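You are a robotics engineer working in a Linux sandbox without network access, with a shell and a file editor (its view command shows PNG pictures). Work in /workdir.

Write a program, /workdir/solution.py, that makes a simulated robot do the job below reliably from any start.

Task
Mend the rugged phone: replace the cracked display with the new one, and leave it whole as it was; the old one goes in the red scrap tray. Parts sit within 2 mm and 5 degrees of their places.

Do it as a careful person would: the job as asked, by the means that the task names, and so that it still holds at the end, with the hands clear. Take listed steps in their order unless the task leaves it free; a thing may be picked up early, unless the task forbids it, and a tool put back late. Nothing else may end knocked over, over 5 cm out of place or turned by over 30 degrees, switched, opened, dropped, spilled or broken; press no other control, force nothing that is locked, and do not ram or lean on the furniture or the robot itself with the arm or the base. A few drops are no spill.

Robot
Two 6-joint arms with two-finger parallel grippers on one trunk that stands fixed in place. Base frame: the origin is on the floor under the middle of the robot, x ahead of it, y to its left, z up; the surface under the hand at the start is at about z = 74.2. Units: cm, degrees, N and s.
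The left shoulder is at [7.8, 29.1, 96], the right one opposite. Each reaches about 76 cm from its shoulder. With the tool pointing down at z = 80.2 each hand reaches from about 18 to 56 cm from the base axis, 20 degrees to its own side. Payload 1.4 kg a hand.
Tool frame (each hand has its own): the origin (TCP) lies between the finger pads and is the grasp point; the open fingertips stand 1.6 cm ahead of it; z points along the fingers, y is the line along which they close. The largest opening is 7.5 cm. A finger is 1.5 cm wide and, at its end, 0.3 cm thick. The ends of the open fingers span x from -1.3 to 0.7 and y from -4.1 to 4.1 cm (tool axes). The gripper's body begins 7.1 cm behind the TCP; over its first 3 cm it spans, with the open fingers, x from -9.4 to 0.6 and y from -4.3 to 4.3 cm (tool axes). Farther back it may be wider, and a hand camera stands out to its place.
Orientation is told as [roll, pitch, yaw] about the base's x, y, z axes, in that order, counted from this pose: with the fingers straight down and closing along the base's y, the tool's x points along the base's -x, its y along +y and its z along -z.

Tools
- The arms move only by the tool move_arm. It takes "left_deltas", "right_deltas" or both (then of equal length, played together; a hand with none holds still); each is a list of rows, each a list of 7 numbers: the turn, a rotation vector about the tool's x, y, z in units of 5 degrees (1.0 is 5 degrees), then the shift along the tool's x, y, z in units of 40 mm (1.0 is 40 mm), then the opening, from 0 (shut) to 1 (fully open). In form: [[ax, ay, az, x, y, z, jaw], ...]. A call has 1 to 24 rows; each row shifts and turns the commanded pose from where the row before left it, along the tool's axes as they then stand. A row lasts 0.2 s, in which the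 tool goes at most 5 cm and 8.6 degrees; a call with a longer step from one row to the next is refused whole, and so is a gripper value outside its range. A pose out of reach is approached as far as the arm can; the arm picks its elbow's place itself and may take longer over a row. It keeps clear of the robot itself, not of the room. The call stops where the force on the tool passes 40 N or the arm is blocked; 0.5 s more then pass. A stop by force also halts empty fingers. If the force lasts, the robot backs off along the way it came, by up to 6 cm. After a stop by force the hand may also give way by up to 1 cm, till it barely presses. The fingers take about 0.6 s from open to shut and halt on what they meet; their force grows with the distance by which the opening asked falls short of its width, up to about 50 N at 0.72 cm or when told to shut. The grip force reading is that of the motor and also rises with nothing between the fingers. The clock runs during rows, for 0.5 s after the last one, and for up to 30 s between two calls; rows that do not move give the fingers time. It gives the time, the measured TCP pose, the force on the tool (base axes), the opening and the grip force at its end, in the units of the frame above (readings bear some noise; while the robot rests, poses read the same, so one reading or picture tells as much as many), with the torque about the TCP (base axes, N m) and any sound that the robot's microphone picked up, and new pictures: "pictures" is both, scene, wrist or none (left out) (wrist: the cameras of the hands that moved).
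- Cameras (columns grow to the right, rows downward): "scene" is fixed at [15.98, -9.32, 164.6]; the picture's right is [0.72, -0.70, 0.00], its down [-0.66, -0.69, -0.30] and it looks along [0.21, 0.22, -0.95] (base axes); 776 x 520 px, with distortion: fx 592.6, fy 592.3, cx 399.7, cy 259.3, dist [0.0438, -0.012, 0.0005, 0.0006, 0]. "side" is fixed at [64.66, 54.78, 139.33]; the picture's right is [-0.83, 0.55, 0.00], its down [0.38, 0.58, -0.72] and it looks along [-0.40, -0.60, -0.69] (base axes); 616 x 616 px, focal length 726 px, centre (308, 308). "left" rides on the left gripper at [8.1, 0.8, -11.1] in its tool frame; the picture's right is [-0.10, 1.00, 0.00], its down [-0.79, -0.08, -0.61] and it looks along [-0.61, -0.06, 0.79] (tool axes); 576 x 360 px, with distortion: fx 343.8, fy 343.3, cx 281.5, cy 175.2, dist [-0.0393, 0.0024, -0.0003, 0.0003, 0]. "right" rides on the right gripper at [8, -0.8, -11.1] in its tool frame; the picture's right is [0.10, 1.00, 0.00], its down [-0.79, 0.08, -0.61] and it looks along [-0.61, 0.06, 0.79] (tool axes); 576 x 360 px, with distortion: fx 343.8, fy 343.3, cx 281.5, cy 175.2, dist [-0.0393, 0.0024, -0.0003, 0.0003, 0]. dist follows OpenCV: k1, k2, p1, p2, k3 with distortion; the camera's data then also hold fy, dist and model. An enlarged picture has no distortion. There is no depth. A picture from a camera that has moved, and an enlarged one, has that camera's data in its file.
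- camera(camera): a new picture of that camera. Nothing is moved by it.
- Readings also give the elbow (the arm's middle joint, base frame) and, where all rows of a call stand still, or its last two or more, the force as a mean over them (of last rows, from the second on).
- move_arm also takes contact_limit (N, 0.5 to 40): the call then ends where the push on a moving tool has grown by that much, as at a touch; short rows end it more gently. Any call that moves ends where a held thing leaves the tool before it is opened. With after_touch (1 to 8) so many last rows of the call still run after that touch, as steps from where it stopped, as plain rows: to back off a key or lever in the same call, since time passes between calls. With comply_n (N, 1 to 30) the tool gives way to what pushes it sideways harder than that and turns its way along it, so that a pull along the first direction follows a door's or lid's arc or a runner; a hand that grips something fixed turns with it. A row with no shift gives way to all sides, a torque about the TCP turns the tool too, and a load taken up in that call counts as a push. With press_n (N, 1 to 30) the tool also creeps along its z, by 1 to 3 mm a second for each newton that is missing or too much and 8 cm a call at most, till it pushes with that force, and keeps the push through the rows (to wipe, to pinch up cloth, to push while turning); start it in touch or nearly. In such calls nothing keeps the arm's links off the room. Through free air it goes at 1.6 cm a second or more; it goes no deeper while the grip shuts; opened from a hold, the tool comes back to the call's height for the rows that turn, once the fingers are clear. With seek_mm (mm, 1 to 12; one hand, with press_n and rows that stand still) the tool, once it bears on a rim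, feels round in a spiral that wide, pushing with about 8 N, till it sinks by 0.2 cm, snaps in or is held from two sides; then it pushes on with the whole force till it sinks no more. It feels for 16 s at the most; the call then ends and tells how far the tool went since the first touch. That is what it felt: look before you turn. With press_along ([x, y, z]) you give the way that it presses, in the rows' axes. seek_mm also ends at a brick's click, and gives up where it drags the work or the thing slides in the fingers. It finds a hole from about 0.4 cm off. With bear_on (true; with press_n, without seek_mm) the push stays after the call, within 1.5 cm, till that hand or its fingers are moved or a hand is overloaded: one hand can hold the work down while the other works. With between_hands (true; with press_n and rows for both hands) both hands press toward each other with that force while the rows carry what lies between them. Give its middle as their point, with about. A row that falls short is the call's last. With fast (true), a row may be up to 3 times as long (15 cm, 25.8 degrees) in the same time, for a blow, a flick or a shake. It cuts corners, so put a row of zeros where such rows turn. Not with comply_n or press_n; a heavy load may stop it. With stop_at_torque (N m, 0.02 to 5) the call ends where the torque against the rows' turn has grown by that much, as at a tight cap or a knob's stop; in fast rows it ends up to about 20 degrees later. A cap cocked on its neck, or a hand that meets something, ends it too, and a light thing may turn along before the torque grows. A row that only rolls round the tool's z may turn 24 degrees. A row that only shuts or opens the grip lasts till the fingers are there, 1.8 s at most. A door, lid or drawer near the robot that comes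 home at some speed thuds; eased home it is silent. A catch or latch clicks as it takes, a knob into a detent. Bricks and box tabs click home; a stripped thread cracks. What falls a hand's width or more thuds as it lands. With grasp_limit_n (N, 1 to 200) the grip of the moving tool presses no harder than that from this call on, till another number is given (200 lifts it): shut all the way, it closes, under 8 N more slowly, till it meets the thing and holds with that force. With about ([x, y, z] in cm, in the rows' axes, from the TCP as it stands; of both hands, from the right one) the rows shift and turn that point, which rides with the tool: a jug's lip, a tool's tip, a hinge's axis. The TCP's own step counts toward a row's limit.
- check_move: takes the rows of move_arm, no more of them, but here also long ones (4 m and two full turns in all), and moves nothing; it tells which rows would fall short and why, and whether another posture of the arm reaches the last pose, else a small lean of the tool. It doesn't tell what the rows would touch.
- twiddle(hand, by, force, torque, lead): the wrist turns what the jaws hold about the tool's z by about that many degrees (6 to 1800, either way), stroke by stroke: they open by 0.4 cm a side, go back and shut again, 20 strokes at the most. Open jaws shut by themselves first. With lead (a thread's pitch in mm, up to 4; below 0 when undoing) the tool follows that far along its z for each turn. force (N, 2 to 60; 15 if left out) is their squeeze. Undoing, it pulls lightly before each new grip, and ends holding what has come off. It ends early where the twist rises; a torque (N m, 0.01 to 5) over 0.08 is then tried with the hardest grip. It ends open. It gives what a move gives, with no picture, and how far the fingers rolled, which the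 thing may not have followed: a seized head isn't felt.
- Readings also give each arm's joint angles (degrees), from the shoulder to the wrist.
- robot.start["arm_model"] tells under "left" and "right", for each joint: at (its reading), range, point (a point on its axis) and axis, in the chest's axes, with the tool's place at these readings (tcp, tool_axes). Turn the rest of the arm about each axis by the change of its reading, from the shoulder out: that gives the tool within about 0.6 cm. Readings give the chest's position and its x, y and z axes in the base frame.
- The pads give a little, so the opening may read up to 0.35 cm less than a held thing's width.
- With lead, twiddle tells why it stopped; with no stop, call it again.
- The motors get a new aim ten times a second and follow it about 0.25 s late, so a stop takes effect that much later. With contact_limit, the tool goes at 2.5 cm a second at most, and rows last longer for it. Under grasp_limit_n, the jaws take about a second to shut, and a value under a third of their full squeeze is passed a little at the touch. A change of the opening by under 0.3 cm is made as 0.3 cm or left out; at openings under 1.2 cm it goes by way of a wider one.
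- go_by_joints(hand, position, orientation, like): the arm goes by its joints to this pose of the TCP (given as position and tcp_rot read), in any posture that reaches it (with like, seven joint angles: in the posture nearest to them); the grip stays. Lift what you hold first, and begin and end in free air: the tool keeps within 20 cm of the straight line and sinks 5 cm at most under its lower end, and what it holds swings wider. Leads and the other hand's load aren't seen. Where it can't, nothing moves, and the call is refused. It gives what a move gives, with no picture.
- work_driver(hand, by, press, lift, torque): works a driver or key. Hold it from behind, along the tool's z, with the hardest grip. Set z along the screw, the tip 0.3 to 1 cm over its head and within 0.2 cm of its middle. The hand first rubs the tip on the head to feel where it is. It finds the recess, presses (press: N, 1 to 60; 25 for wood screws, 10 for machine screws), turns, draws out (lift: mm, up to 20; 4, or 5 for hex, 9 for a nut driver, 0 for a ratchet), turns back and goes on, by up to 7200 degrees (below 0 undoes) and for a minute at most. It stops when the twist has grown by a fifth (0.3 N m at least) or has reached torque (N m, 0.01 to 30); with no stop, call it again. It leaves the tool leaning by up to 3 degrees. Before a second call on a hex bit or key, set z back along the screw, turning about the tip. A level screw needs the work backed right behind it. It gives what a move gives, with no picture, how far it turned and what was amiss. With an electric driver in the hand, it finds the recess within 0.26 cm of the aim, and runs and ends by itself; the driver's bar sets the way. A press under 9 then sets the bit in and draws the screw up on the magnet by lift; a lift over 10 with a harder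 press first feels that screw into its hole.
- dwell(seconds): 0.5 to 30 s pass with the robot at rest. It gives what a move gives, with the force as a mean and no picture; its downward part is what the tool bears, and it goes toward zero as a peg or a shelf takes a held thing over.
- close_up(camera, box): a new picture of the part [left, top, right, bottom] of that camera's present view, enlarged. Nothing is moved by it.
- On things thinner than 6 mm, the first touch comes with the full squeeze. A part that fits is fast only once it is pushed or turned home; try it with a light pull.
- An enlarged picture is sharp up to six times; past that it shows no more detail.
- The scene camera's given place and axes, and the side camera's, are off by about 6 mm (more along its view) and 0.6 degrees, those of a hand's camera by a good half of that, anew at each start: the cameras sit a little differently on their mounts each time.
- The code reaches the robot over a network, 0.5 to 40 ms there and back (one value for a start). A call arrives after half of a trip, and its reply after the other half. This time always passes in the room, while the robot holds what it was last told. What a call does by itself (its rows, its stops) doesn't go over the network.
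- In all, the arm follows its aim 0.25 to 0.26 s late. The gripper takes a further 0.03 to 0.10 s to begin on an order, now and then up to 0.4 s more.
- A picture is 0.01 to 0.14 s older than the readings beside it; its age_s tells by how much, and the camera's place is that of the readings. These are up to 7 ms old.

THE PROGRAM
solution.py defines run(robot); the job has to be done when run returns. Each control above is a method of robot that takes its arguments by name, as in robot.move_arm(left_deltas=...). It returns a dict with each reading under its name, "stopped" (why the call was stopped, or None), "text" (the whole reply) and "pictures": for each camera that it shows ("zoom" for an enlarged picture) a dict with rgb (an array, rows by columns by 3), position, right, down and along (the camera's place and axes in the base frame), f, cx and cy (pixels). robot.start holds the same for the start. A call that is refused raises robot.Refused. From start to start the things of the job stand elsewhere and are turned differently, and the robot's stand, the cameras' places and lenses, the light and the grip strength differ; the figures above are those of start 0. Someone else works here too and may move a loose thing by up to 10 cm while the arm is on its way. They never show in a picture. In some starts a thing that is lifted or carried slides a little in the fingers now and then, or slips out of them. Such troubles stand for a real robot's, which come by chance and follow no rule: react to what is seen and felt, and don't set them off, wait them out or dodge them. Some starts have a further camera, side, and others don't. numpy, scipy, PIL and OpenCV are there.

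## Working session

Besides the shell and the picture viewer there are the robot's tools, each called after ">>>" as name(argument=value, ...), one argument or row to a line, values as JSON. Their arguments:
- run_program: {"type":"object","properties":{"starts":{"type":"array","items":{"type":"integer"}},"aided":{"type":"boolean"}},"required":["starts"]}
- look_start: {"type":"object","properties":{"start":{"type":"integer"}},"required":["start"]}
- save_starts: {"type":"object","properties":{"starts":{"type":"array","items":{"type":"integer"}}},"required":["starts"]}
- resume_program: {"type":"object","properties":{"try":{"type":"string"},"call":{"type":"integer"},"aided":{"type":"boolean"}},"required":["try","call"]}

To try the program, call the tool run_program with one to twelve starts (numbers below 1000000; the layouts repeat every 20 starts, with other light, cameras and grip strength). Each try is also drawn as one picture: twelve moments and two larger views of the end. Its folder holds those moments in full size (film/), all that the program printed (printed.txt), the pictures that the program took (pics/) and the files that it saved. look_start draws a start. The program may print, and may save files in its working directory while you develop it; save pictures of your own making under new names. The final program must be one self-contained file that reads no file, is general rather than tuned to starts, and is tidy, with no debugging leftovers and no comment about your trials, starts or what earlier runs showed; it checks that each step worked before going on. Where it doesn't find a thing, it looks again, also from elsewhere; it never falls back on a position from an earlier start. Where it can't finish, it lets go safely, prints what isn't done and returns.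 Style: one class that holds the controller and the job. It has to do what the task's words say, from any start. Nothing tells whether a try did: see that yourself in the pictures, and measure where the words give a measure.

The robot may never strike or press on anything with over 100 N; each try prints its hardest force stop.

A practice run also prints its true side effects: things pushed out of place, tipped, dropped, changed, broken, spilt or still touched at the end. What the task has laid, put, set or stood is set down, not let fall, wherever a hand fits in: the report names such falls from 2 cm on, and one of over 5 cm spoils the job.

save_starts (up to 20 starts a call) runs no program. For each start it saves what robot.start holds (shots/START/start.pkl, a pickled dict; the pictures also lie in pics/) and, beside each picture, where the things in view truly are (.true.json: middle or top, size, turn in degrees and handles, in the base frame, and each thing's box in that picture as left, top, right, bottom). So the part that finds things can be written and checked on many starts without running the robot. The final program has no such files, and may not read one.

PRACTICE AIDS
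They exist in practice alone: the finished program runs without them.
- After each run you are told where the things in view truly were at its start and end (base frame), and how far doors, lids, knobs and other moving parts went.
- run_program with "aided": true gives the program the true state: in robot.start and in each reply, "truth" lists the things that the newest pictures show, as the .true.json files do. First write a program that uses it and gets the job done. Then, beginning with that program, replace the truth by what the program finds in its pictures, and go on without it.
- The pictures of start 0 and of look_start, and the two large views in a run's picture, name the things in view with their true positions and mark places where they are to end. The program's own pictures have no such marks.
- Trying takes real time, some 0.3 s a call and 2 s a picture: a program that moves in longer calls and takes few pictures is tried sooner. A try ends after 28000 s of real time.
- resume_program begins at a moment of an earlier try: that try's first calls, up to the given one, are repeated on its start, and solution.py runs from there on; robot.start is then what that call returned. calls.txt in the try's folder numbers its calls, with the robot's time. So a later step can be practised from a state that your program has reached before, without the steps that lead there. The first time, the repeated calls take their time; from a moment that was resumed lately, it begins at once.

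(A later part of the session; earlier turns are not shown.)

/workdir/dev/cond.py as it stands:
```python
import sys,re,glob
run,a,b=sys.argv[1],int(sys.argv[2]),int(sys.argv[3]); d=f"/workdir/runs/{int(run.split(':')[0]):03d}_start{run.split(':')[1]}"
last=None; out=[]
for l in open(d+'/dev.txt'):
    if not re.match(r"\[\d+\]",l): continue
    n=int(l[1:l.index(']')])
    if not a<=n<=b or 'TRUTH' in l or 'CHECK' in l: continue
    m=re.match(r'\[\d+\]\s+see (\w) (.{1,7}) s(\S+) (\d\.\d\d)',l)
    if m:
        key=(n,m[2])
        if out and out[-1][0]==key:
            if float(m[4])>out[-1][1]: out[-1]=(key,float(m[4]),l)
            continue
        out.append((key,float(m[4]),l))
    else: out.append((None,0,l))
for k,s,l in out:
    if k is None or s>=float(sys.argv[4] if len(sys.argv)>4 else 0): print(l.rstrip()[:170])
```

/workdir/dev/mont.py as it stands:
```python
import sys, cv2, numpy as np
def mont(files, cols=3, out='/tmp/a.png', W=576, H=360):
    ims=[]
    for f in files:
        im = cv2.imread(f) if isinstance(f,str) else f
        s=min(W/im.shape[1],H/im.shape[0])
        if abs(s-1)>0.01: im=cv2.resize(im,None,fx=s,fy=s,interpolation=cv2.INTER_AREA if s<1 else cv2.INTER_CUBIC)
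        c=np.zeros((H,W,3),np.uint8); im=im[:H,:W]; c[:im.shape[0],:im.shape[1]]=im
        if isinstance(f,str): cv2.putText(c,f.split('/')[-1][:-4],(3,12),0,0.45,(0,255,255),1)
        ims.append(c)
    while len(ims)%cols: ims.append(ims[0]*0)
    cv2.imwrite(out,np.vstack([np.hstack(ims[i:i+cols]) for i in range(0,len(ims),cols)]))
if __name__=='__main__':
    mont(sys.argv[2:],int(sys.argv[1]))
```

```bash
cd /workdir; sed -n 1010,1400p dev/p2.py
```

```text
        self.glide('left', over(entry + .55), step=.5)
        for _ in range(5):
            self.settle('left', over(entry + .45), tolerance)
            self.see_fit(name)
            if self.within('left', over(entry + .45), 1.4 * tolerance):
                break
        return over(0)[2, 3]

    def fit(self, name):
        """Bring the held part into its seat; where it rides on something, try a little aside."""
        part = PARTS[name]
        above = rise(part['entry'] + 1.2) @ self.seat(name) @ inv(self.things[name]['pose'])
        if not self.bend('left', above):
            raise RuntimeError(f'the {name} is askew in the fingers')
        self.travel('left', above)
        self.see_fit(name, 1.5)
        if 'bumper' in name:
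            ways = (.35, .5, .25), (.35, .8, .45), (.55, .65, .65), (.7, .5, .1), (.2, .8, .85)
            tries = (self.hook_on(name, *way) for way in ways)
        else:
            steps = np.array([(0, 0), (0, 0), (1, 0), (-1, 0), (0, -1), (0, 1), (2, 0), (-2, 0)])
            tries = (self.set_in(name, shift) for shift in steps * min(.07, .7 * part['play'][0]) + [part['lead'], 0])
        if not any(tries):
            self.misfits += 1
            raise RuntimeError(f'the {name} does not go into its seat')

    def set_in(self, name, shift):
        """Lower a part until it or the fingers rest, and see whether it is in its seat."""
        if 'perch' in PARTS[name] and not self.felt:
            self.feel(name)
        self.lower('left', self.align(name, shift) - (.5 if name in BRACKETS else .3))
        self.see_fit(name)
        self.felt &= -.15 < self.off_seat(name)[2] < .48
        room = self.finger_room(name, self.seat(name) @ inv(self.things[name]['pose']))
        held_up = np.clip(-room, 0, .1) if 'display' in name else 0
        return self.sits(name, held_up) and (self.felt or 'perch' not in PARTS[name])

    def hook_on(self, name, beyond, above, draw):
        """Lower a bumper to so far beyond and above its seat, draw it so far back against the phone's end and
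        press it on. If it stays high it rides on the bezel, where a push would tip the phone."""
        end = np.sign(PARTS[name]['seat'][0, 3])
        self.grip('left', width_of(name) - 1.1, 50)
        self.lower('left', self.align(name, (beyond * end, 0)) + above)
        for height in (min(self.off_seat(name)[2] - .05, .35), -.1):
            drawn = self.seat(name) @ pose([-draw * end, 0, height])
            self.glide('left', drawn @ inv(self.things[name]['pose']), step=.2)
        if self.off_seat(name)[2] < .45:
            self.press(name, 27)
        return name in self.snapped

    def sits(self, name, held_up=0):
        x, y, z, _, _, yaw = self.off_seat(name)
        return ([abs(x), abs(y), z - held_up, abs(yaw)] < np.multiply(PARTS[name]['play'], 1 + self.misfits / 5)).all()

    def hover(self, name, along=None):
        """Bring the left hand to where it has a good view of a part's seat."""
        grasp, _ = self.best_grasp('left', name, self.seat(name), along=along)
        self.travel('left', rise(2.2) @ self.seat(name) @ grasp)

    def seen_seated(self, name, search=.8):
        """See whether a part sits; the display at both ends, as it looks much the same with one of them lifted."""
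        self.expect('left', name, search)
        if 'display' in name and self.sits(name):
            self.hover(name, 5)
            self.expect('left', name, search)
        return self.sits(name) and (name not in BRACKETS or self.pegs_show(name))

    def pegs_show(self, name):
        """A bracket that leans on the pegs has much the same outline as one that sits, but dark holes."""
        view, patch = self.picture('left', CLOSE_VIEW), underside([corners(span(.1), span(.1), [.39])], .04)
        points = apply(placed(self.scene(view), name), patch + np.array([[[0, y, 0]] for y in (0, 1.59, -1.59)]))
        top, *holes = read_at(view['rgb'], pixels(view, points)).min(-1).mean(1)
        return min(holes) > .26 * top

    def check_seat(self, name):
        if not self.seen_seated(name):
            self.misfits += 1
            raise RuntimeError(f'the {name} does not sit in its seat')

    def still_sits(self, name):
        if name not in self.on('body'):
            return False
        self.grip('left', PARTS[name]['opening'])
        self.hover(name)
        return self.seen_seated(name, 1.5)

    # ------------------------------------------------------------ the job's steps

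    def find_phone(self):
        self.put('fixture', 'bench', flat(42, 8, BENCH, 0))
        self.put('body', 'fixture', self.where('fixture'))
        for name in list(PARTS)[:-1]:
            self.put(name, 'body', self.seat(name))
        self.seek('left', 'fixture')

    def find_others(self):
        phone = self.where('fixture')
        self.put('worktop', 'bench', phone)
        self.put('tray', 'bench', phone @ pose([0, -20, 0]))
        self.seek('right', 'tray')
        self.put('new display', 'bench', phone @ pose([0, 15, 0]))
        self.seek('left', 'new display', 1.1)
        self.spot['new display'] = self.where('new display')
        self.put('rest', 'bench', rise(-1.1) @ self.where('new display'))

    def get_bearings(self, hand):
        display = self.where('cracked display')
        self.travel(hand, rise(6) @ display @ self.best_grasp(hand, 'cracked display', display)[0])
        self.see_phone(hand, LONG_VIEW, 5)

    def get_ready(self, hand):
        self.calibrate(hand)
        if hand == 'left':
            self.get_bearings(hand)
        else:
            self.go_home(hand)

    def turn_to(self, name):
        """Begin work on a part. If it has strayed, find it; it may have fallen just about into its seat."""
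        self.part = name
        if not self.on('right'):
            self.go_home('right')
        if name in self.astray and self.things[name]['on'] == 'bench' and not self.has_fallen(name):
            self.seek('left' if self.where(name)[1, 3] > 0 else 'right', name, 1)
            if (np.abs(self.off_seat(name)) < [.5, .5, .6, 5, 5, 4]).all():
                self.put(name, 'body', self.where(name))
                self.astray.discard(name)
        if self.has_fallen(name):
            self.stand_up(name)

    def parking(self, name):
        """Where a part that is to go back on had best wait, and a test of whether it can be fetched from a place."""
        least = min(48, self.best_grasp('left', name, self.seat(name))[1] - 2)
        near = apply(self.where('fixture'), [PARTS[name]['seat'][0, 3] / 2, 11, 0])[:2]
        return near, lambda T: self.best_grasp('left', name, T, pose([-2, 0, 0]) @ T, self.seat(name))[1] > least

    def keep_room(self):
        grasp, _ = self.plan_pull('bezel')
        near, suits = self.parking('bezel')
        room = self.find_room('left', 'bezel', near, lambda T: suits(T) and self.bend('left', T @ grasp) > 45)
        self.put('reserve', 'bench', room)

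    def remove(self, name):
        """Take a part off the phone, or from wherever it has strayed, and lay it on the mat."""
        self.turn_to(name)
        if name in SNAP_FITS and not self.attempt:      # a stray pop is no proof that it is loose
            self.snapped.add(name)
        if name in self.snapped:
            self.pull_off(name)
        elif self.things[name]['on'] == 'bench' and name not in self.astray:
            return
        self.set_aside(name)

    def set_aside(self, name):
        self.take('left', name, self.where(name))
        if name == 'bezel':
            self.things.pop('reserve', None)
        self.park('left', name, *self.parking(name))

    def scrap(self, name):
        """Lay the old display in the tray; if no hand reaches both, pass it on by way of the mat."""
        def in_tray():
            return self.where('tray') @ rise(.4)

        def merit(hand, *places):
            return self.best_grasp(hand, name, *places)[1]

        self.turn_to(name)
        for _ in range(3):
            outline = np.abs(apply(inv(in_tray()) @ self.where(name), box_of(name)[0]))
            if self.things[name]['on'] == 'bench' and (outline < [7.9, 5.4, 1.2]).all():
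                return self.go_home('right')
            hand, other = sorted(HOME, reverse=True, key=lambda hand: (
                name in self.on(hand), merit(hand, self.where(name), in_tray()), merit(hand, self.where(name))))
            self.go_home(other)
            if hand == 'right' and self.bias[hand] is NO_BIAS and self.things[name]['on'] == 'body':
                self.get_bearings(hand)
            self.take(hand, name, in_tray() if merit(hand, self.where(name), in_tray()) else self.where(name))
            held = inv(self.things[name]['pose'])
            if self.bend(hand, rise(4) @ in_tray() @ held):
                self.travel(hand, rise(3.2) @ in_tray() @ held)
                self.expect(hand, 'tray', 2.5)
                self.lay(hand, name, in_tray())
            else:
                self.park(hand, name, (32, 0), lambda T: merit(other, T, in_tray()))
        raise RuntimeError('the tray is out of reach')

    def mount(self, name):
        """Put a part on the phone. After a trouble with the bezel, see to the brackets under it first."""
        self.turn_to(name)
        recheck = name == 'bezel' and self.attempt and name not in self.snapped
        if recheck and name in self.on('body') or name in self.astray or name in self.on('left'):
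            self.set_aside(name)
        for bracket in BRACKETS if recheck else ():
            if not self.still_sits(bracket):
                self.mount(bracket)
                self.part = name
        self.refasten(name)
        if name not in SNAP_FITS and self.still_sits(name):
            return
        if name in BRACKETS and name in self.on('body'):      # it may lean; the mat levels it
            self.set_aside(name)
        if name not in self.snapped:
            self.take('left', name, self.seat(name))
            self.measure_hold(name)
            self.fit(name)
            self.relax('left')
            self.put(name, 'body', self.seat(name))
            self.grip('left', PARTS[name]['opening'])
            self.lift('left', 2)
        if name in SNAP_FITS and name not in self.snapped:
            self.check_seat(name)
            self.press_home(name)
        if name in self.snapped:
            self.put(name, 'body', self.seat(name))
        elif name in SNAP_FITS:
            raise RuntimeError(f'the {name} did not snap in')
        self.check_seat(name)
        self.refasten(name)

    def refasten(self, name):
        """Press home again what sprang loose while this part was being fitted."""
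        for self.part in SNAP_FITS[:SNAP_FITS.index(name)] if name in SNAP_FITS else ():
            if self.part not in self.snapped:
                self.press_home(self.part)
                self.snapped.add(self.part)
        self.part = name

    def recover(self):
        """After a trouble: note what was lost from the fingers, and get the hands into free air."""
        for hand in HOME:
            for name in self.on(hand):
                if name in self.snapped:
                    self.put(name, 'body', self.seat(name))
                    self.grip(hand, PARTS[name]['opening'])
                elif not self.holds(hand, name):
                    self.lose(name)
        self.stop_holding()
        for hand in HOME:
            self.relax(hand)
            low = BENCH + 9 - self.tool(hand)[2, 3]
            if low > 0 and not self.on(hand):
                self.lift(hand, low)

    def persist(self, step, *arguments):
        """Do a step, trying again after troubles; says whether it got done."""
        self.misfits = 0
        for self.attempt in range(9):
            try:
                if self.attempt:
                    self.recover()
                step(*arguments)
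                return True
            except (RuntimeError, self.robot.Refused) as trouble:
                print(f'Trouble: {trouble}.')
        return False

    def withdraw(self):
        """Lay down whatever is held, if need be where it came from, and clear the hands away."""
        self.recover()
        for hand in HOME:
            for name in self.on(hand):
                if name in self.spot or self.attempt > 1:
                    self.lay(hand, name, self.spot.get(name, self.seat(name)))
                else:
                    self.park(hand, name, self.where(name)[:2, 3], lambda T: True)
            self.go_home(hand)

    def steps(self):
        steps = [('find the phone', self.find_phone), ('find the tray and the new display', self.find_others)]
        steps += [(f'set up the {hand} camera', self.get_ready, hand) for hand in ('right', 'left')]
        steps += [('find room for the bezel', self.keep_room)]
        steps += [(f'take off the {name}', self.remove, name) for name in list(PARTS)[:-2]]
        steps += [('lay the cracked display in the tray', self.scrap, 'cracked display')]
        steps += [(f'fit the {name}', self.mount, name) for name in list(PARTS)[::-1] if name != 'cracked display']
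        return steps

    def mend(self):
        steps = self.steps()
        while steps and self.persist(*steps[0][1:]):
            steps.pop(0)
        self.persist(self.withdraw)
        print('Not done: ' + ', '.join(step[0] for step in steps) + '.' if steps else 'The phone is mended.')


def run(robot):
    Mender(robot).mend()
```

```bash
cd /workdir; python3 dev/cond.py 82:5 0 365 | cut -c1-200 | tail -120; cat dev/dv.py | head -60
```

```text
[23]    see l fixture s5 0.97 slack[-1.17  1.05  0.02 -2.06  2.14  0.83]
[23] ===== keep_room t=30
[33]   plan_pull bezel at 6.0 lean 0 hold 0.9 strength 9.5 q [ 55.  42. 128. -40.  87. -99.] apart 3.2
[33] ===== remove grey bumper t=30
[40]   plan_pull grey bumper at -0.3 lean 17 hold -0.5 strength 13.0 q [33. 57. 96. -5. 37. 59.] apart 1.6
[43]    see r fixture s6 0.98 slack[-0.64  0.7   0.28 -0.93 -0.05 -1.1 ]
[45]    see r fixture s1.2 0.96 slack[ 0.18  0.14 -0.06  0.03 -0.07 -0.11]
[53]    see l fixture s2 0.94 slack[ 0.03  0.05  0.22  0.18 -0.38  0.44]
[53]    see l grey bu s0 0.95
[55]    see l fixture s0.6 0.95 slack[-0.04  0.09  0.05 -0.13  0.06 -0.21]
[55]    see l grey bu s0 0.99
[62]    see l fixture s0 0.93 slack[ 0.01 -0.01 -0.04  0.08 -0.13  0.12]
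[62]    see l grey bu s0 0.94
[65]   grasp grey bumper w=6.55 lean 17 held [ 0.01  0.   -0.04 -0.29 -0.35 -0.  ]
[73]   hold_down tip [-0.66  0.4   2.8 ] want [-0.52  0.37  2.95] F [-1.1, -1.7, 13.3]
[74] HEARD pop
[80]    see l fixture s1 0.96 slack[-0.03 -0.11 -0.01  0.21 -0.16 -0.06]
[80]    see l grey bu s0 0.79
[91]    see l grey bu s1.3 0.91 grey [ 0.05 -0.11 -0.14 -0.04 -0.    1.38]
[91]   lay grey bumper [41.4  35.2  74.2   0.32] -> [41.21 35.05 74.06  1.8 ]
[95]    see l grey bu s2 0.87 grey [-0.08  0.04  0.36  0.    0.03 -0.51]
[97]    see l grey bu s0.6 0.91 grey [-0.11 -0.01  0.07 -0.01  0.    0.24]
[100]    see l grey bu s0 0.90 grey [ 0.03  0.03 -0.06 -0.01  0.    0.11]
[102]   grasp grey bumper w=6.34 lean -0 held [ 0.08  0.   -0.06 -0.06  0.19 -0.  ]
[115]    see l grey bu s1.3 0.90 grey [ 0.05 -0.08  0.29 -0.01  0.   -0.06]
[115]   lay grey bumper [28.8  26.8  74.2   0.32] -> [28.55 26.79 74.49  0.39]
[118]    see l grey bu s2 0.80 grey [ 0.15  0.08 -0.2  -0.    0.    0.1 ]
[120]    see l grey bu s0.6 0.81 grey [-0.01 -0.    0.08 -0.    0.    0.02]
[129]    see l grey bu s0 0.81 grey [ 0.1   0.05 -0.01 -0.    0.   -0.03]
[145]    see l grey bu s0 0.81 grey [-0.04 -0.    0.13 -0.   -0.   -0.07]
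[155]   grasp grey bumper w=6.34 lean -30 held [ 0.16 -0.   -0.36  0.08 -0.82 -0.  ]
[163] TOPPLED grey bumper [33.   35.2  74.2   0.32] was [28.55 26.79 74.49  0.39]
[163] ===== remove orange bumper t=207
[168]   plan_pull orange bumper at 0.0 lean 1 hold 3.4 strength 8.8 q [  44.   45.  124.  -43.   64. -100.] apart 2.5
[170]    see r fixture s6 0.95 slack[ 0.59 -0.87  0.38  1.42  0.17 -0.63]
[172]    see r fixture s1.2 0.96 slack[-0.21 -0.19  0.08 -0.28 -0.65  0.09]
[179]    see l fixture s2 0.97 slack[ 0.17 -0.27 -0.28  0.16  0.86 -0.19]
[179]    see l orange  s0 1.00
[181]    see l fixture s0.6 0.98 slack[-0.01  0.01 -0.   -0.06  0.24 -0.18]
[181]    see l orange  s0 1.00
[191]    see l fixture s0 0.97 slack[-0.01 -0.01  0.02 -0.05 -0.14 -0.03]
[191]    see l orange  s0 1.00
[195]   grasp orange bumper w=6.55 lean 1 held [ 0.01  0.   -0.01  0.22 -0.26 -0.  ]
[202]   hold_down tip [3.88 0.93 2.84] want [3.4  0.52 2.95] F [1.5, -0.2, 6.1]
[203] HEARD pop
[209]    see l fixture s1 0.96 slack[-0.09  0.02 -0.1  -0.18 -0.32 -0.01]
[209]    see l orange  s0.8 1.00 orang[ 0.01 -0.01  0.02  0.06  0.16 -0.12]
[224]    see l orange  s1.3 0.98 orang[ 0.04 -0.07 -0.12 -0.06  0.09  0.84]
[224]   lay orange bumper [40.2  35.2  74.2   0.32] -> [39.85 35.1  74.08  1.23]
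[224] =====  orange bumper t=300
[228]    see l orange  s2 0.98 orang[-0.08 -0.03 -0.03 -0.06  0.1  -0.19]
[230]    see l orange  s0.6 0.98 orang[-0.03  0.01 -0.01 -0.07  0.1   0.35]
[236]    see l orange  s0 0.97 orang[ 0.08  0.04  0.01 -0.01  0.03  0.01]
[238]   grasp orange bumper w=6.34 lean 0 held [ 0.08  0.    0.02 -0.01 -0.17  0.  ]
[240]    see l orange  s0.4 0.86 orang[ 0.02  0.   -0.02 -0.04  0.11  0.03]
[240]   measure_hold orange bumper [-0.05  0.    2.05]
[243]    see l fixture s1.5 0.94 slack[ 0.11 -0.13  0.02  0.01  0.17  0.05]
[243]    see l orange  s0 0.88
[248]    see l fixture s0 0.95 slack[-0.11  0.06 -0.04  0.05 -0.07 -0.04]
[248]    see l orange  s0 0.86
[259]    see l fixture s0 0.95 slack[ 0.13  0.03  0.09 -0.08  0.22 -0.05]
[259]    see l orange  s0 0.91
[259]   align orange bumper (np.float64(0.35), 0) -> [0.43 0.03]
[260]   lower orange bumper [ 0.28  0.09  0.66  0.64  0.03 -0.27]
[266] HEARD snap
[267]   press orange bumper True [ 0.1   0.03  0.    0.07 -0.66 -0.03]
[271]    see l fixture s0.8 0.98 slack[-0.06 -0.05 -0.09 -0.12 -0.12  0.26]
[271]    see l orange  s0 0.99
[271]   sits orange bumper True [-0.  0. -0.  0. -0. -0.] [] TRUE [44.6, 9.6, 77.1] [76.4, 77.9] t0
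[271] =====  grey bumper t=342
[276]    see l grey bu s2 0.00 grey [0. 0. 0. 0. 0. 0.]
[276]   lose grey bumper [28.55 26.79 74.2   0.39]
[276] TROUBLE in expect the grey bumper was not where it had been
[283]    see s grey bu s1.5 0.49 grey [ 0.27  0.02  0.15 -0.63  0.89  0.07]
[284]    see s grey bu s1.5 0.09 grey [ 0.31  0.    0.07  0.24  0.03 -1.77]
[285]    see s grey bu s1.5 0.32 grey [ 0.23 -0.14  0.23 -3.37  1.39  0.21]
[286]    see s grey bu s1.5 0.24 grey [ 0.48 -0.    0.12  0.01  0.03  0.12]
[287]    see s grey bu s1.5 0.00 grey [0. 0. 0. 0. 0. 0.]
[291]    see l grey bu s1.5 0.07 grey [ 0.14 -0.   -0.06 -0.03 -0.42  0.36]
[292]    see l grey bu s1.5 0.31 grey [ 0.32  0.    0.03 -0.17  0.99  0.43]
[293]    see l grey bu s1.5 0.53 grey [-0.54 -0.12 -0.6  -1.66 -1.24  4.51]
[294]    see l grey bu s1.5 0.64 grey [-0.74 -1.24  0.17  2.25 -0.55 -4.52]
[295]    see l grey bu s1.5 0.00 grey [0. 0. 0. 0. 0. 0.]
[299]    see l grey bu s1.5 0.91 grey [ 0.49 -0.49 -0.13 -0.78 -0.66  1.24]
[303]    see l fixture s2 0.00 slack[0. 0. 0. 0. 0. 0.]
[303]    see l grey bu s2 0.80 grey [ 0.11  0.48 -0.   -0.4   2.25 -0.74]
[303]   inspect grey bumper 0.65 [31.83 35.28 74.25  0.5 ]
[303]   seek grey bumper [31.83 35.28 74.25  0.5 ] tilt [-1.19  1.58]
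[308]    see l fixture s2 0.00 slack[0. 0. 0. 0. 0. 0.]
[308]    see l grey bu s2 0.80 grey [-0.02  0.03 -0.02 -0.8   0.41 -0.04]
[310]    see l fixture s0.6 0.00 slack[0. 0. 0. 0. 0. 0.]
[310]    see l grey bu s0.6 0.77 grey [-0.05  0.02  0.02 -2.07  1.76  0.02]
[314]    see l fixture s0 0.00 slack[0. 0. 0. 0. 0. 0.]
[314]    see l grey bu s0 0.85 grey [ 0.05  0.    0.03  0.19  0.62 -0.08]
[317]   grasp grey bumper w=6.32 lean 2 held [-0.01 -0.    0.33  0.38  0.3   0.  ]
[329]    see l grey bu s1.3 0.79 grey [ 0.06  0.01  0.05 -0.01  0.    1.25]
[329]   lose grey bumper [42.15 35.2  74.2   0.3 ]
[329] TROUBLE in expect the grey bumper was not where it had been
[336]    see s grey bu s1.5 0.49 grey [ 0.93 -0.01 -0.24 -4.17 -0.71 -0.38]
[337]    see s grey bu s1.5 0.20 grey [-0.37  0.65  0.09  1.03 -0.35 -6.36]
[338]    see s grey bu s1.5 0.32 grey [ 0.23 -0.15  0.24 -3.44  1.59  0.19]
[339]    see s grey bu s1.5 0.31 grey [ 0.23  0.04  0.07 -1.58  1.08  0.27]
[340]    see s grey bu s1.5 0.49 grey [ 0.57  0.39 -0.21 -4.38 -0.56 -0.71]
[344]    see l grey bu s1.5 0.83 grey [ 0.39 -0.51 -0.12  0.03 -2.18  1.85]
[348]    see l fixture s2 0.00 slack[0. 0. 0. 0. 0. 0.]
[348]    see l grey bu s2 0.00 grey [0. 0. 0. 0. 0. 0.]
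[348]   inspect grey bumper 0.00 [42.05 34.77 74.23  1.85]
[349]    see l grey bu s1.5 0.00 grey [0. 0. 0. 0. 0. 0.]
[350]    see l grey bu s1.5 0.11 grey [ 0.25 -1.04  0.65 -0.92  0.52  1.79]
[351]    see l grey bu s1.5 0.65 grey [-0.03 -0.   -0.02 -1.78 -0.01  4.91]
[352]    see l grey bu s1.5 0.00 grey [0. 0. 0. 0. 0. 0.]
[356]    see l grey bu s1.5 0.61 grey [ 1.21  0.11  0.36 -1.62 -3.23 -0.57]
[357]    see l grey bu s1.5 0.65 grey [-0.12  0.43  0.08 -0.16 -0.14 -0.99]
[357]   inspect grey bumper 0.00 [ 51.7   26.22  75.75 -83.62]
[358]    see l grey bu s1.5 0.45 grey [ 0.47 -0.5   0.49 -1.27  1.32  5.44]
[359]    see l grey bu s1.5 0.00 grey [0. 0. 0. 0. 0. 0.]
[360]    see l grey bu s1.5 0.00 grey [0. 0. 0. 0. 0. 0.]
[364]    see l grey bu s1.5 0.83 grey [0.08 0.26 0.33 0.79 2.4  0.26]
[364]   inspect grey bumper 0.00 [49.73 33.4  74.28 15.24]
[365]    see l grey bu s1.5 0.39 grey [ 0.08 -0.    0.37 -0.01  2.26 -0.8 ]
import sys,glob; sys.path.insert(0,'/workdir/dev')
exec(open('/workdir/dev/p1.py').read()); exec(open('/workdir/dev/p2.py').read())
import pickle
from mont import mont
np.set_printoptions(precision=2,suppress=True,linewidth=170)
def drawfit(view,scene,names,z=1):
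    S=visible_edges(view,scene,names); M,q=find_edges(view,S,3)
    im=cv2.resize((255*(view['rgb'][:,:,::-1]/255)**.7).astype(np.uint8),None,fx=z,fy=z,interpolation=cv2.INTER_CUBIC)
    for i,u in enumerate(S['uv']):
        good=q[i]>.4 and abs((M[i]-u)@S['normal'][i])<1.3
        cv2.circle(im,tuple(np.round(((u+.5)*z-.5)*16).astype(int)),16,(0,255,0) if good else (255,0,255) if q[i]>.4 else (0,0,255),-1,cv2.LINE_AA,4)
    return im
def rundir(n): return glob.glob(f"/workdir/runs/{int(n):03d}_*")[0] if str(n).isdigit() else f"/workdir/runs/{int(n.split(':')[0]):03d}_start{n.split(':')[1]}"
def tracks(n): return pickle.load(open(rundir(n)+'/log.pkl','rb'))['tracks']
def loadview(n,t):
    k,cam,p=t['pic']; return make_view(dict(p,rgb=cv2.imread(f'{rundir(n)}/v{k:04d}.png')[:,:,::-1].copy()))
def dress(t,key='after'):
    sc={k:dict(on=v['on'],pose=v['pose'].copy()) for k,v in t[key].items()}
    for k,v in sc.items():
        if k in THINGS: v['shape']=THINGS[k]['looks'][t['looks'][k][0]] if t.get('looks',{}).get(k) else THINGS[k]['looks'][:2][-1 if v['on']=='body' else 0]
        elif k in('left','right'): v['shape']=hand_shape(k,t['w'][k],.15 if v['on']=='camera' else .6)
    for k,v in sc.items():
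        if k in PARTS and (v['on']==t['pic'][1] or k in t.get('astray',())) and k not in t['names']: v['shape']=[dict(s,material=FINGER) for s in v['shape']]
    return sc
def show(n,calls,z=1,cols=3):
    T=tracks(n); ims=[]
    for c in calls:
        ts=[t for t in T if t['pic'][0]==c]
        if not ts: ims.append(f'{rundir(n)}/v{c:04d}.png'); continue
        names=list(dict.fromkeys(sum([list(t['names']) for t in ts],[])))
        last=ts[-1] if not ts[-1].get('astray') else max([t for t in ts if t['names']==ts[-1]['names']],key=lambda t:t['r'])
        im=drawfit(loadview(n,last),dress(last),names,z); cv2.putText(im,str(c),(3,12),0,.45,(0,255,255),1); ims.append(im)
    mont(ims,cols,W=576*z,H=360*z)
if __name__=='__main__':
    show(sys.argv[1],[int(c) for c in sys.argv[4:]],int(sys.argv[2]),int(sys.argv[3]))
def oldview(run,name):
    l=[l for l in pickle.load(open(run+'/log.pkl','rb')) if l['tag']==name][0]
    v=make_view(dict(l['pic'],rgb=cv2.imread(f'{run}/{name}.png')[:,:,::-1].copy())); h=l['cam']
    P=pose(l['last'][h+'_position'],turn(*l['last'][h+'_tcp_rot'])@DOWN)
    return v,P,l['cal'],l['last'][h+'_gripper_width']

def redo(n,calls,z=2,cols=2,k=0):
    T=tracks(n); ims=[]
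    for c in calls:
        t=[t for t in T if t['pic'][0]==c][k]; v=loadview(n,t); sc=dress(t,'before'); r=track(v,sc,t['names'],t['spreads'],t['search'])
        print(c,round(r,2),*[(a,gap(inv(PARTS[a]['seat'])@sc[a]['pose'],np.eye(4))) for a in t['spreads'] if a in PARTS and sc[a]['on']=='body'])
        im=drawfit(v,sc,t['names'],z); cv2.putText(im,str(c),(3,12),0,.45,(0,255,255),1); ims.append(im)
    mont(ims,cols,W=576*z,H=360*z)
def mender(run,call):
    class R:
        start=pickle.load(open('/workdir/shots/0/start.pkl','rb'))
        def check_move(s,**k): return dict(text='ok')
    m=Mender(R()); m.__dict__.update(pickle.load(open(rundir(run)+f'/state{call:04d}.pkl','rb')))
    for k,t in m.things.items(): t['shape']=THINGS[k]['looks'][:2][-1 if t['on']=='body' else 0]
    return m
def freemap(m):
    pts=np.dstack([GRID,np.full(GRID.shape[:2],BENCH)]); g=m.ground(pts,0)>BENCH
    im=np.zeros(m.free.shape+(3,),np.uint8); im[m.free]=(90,160,90); im[g,2]=255
    im=cv2.resize(im[::-1,::-1],None,fx=1.5,fy=1.5,interpolation=0)
    for x in range(20,68,10): cv2.putText(im,str(x),(0,int((68-x)*7.5)),0,.4,(255,255,255),1)
```

```bash
cd /workdir; rm -f /tmp/a.png; python3 dev/dv.py 82:5 1 3 303 314 329 344 348 364 380 416 392
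```

```text
(no output)
```

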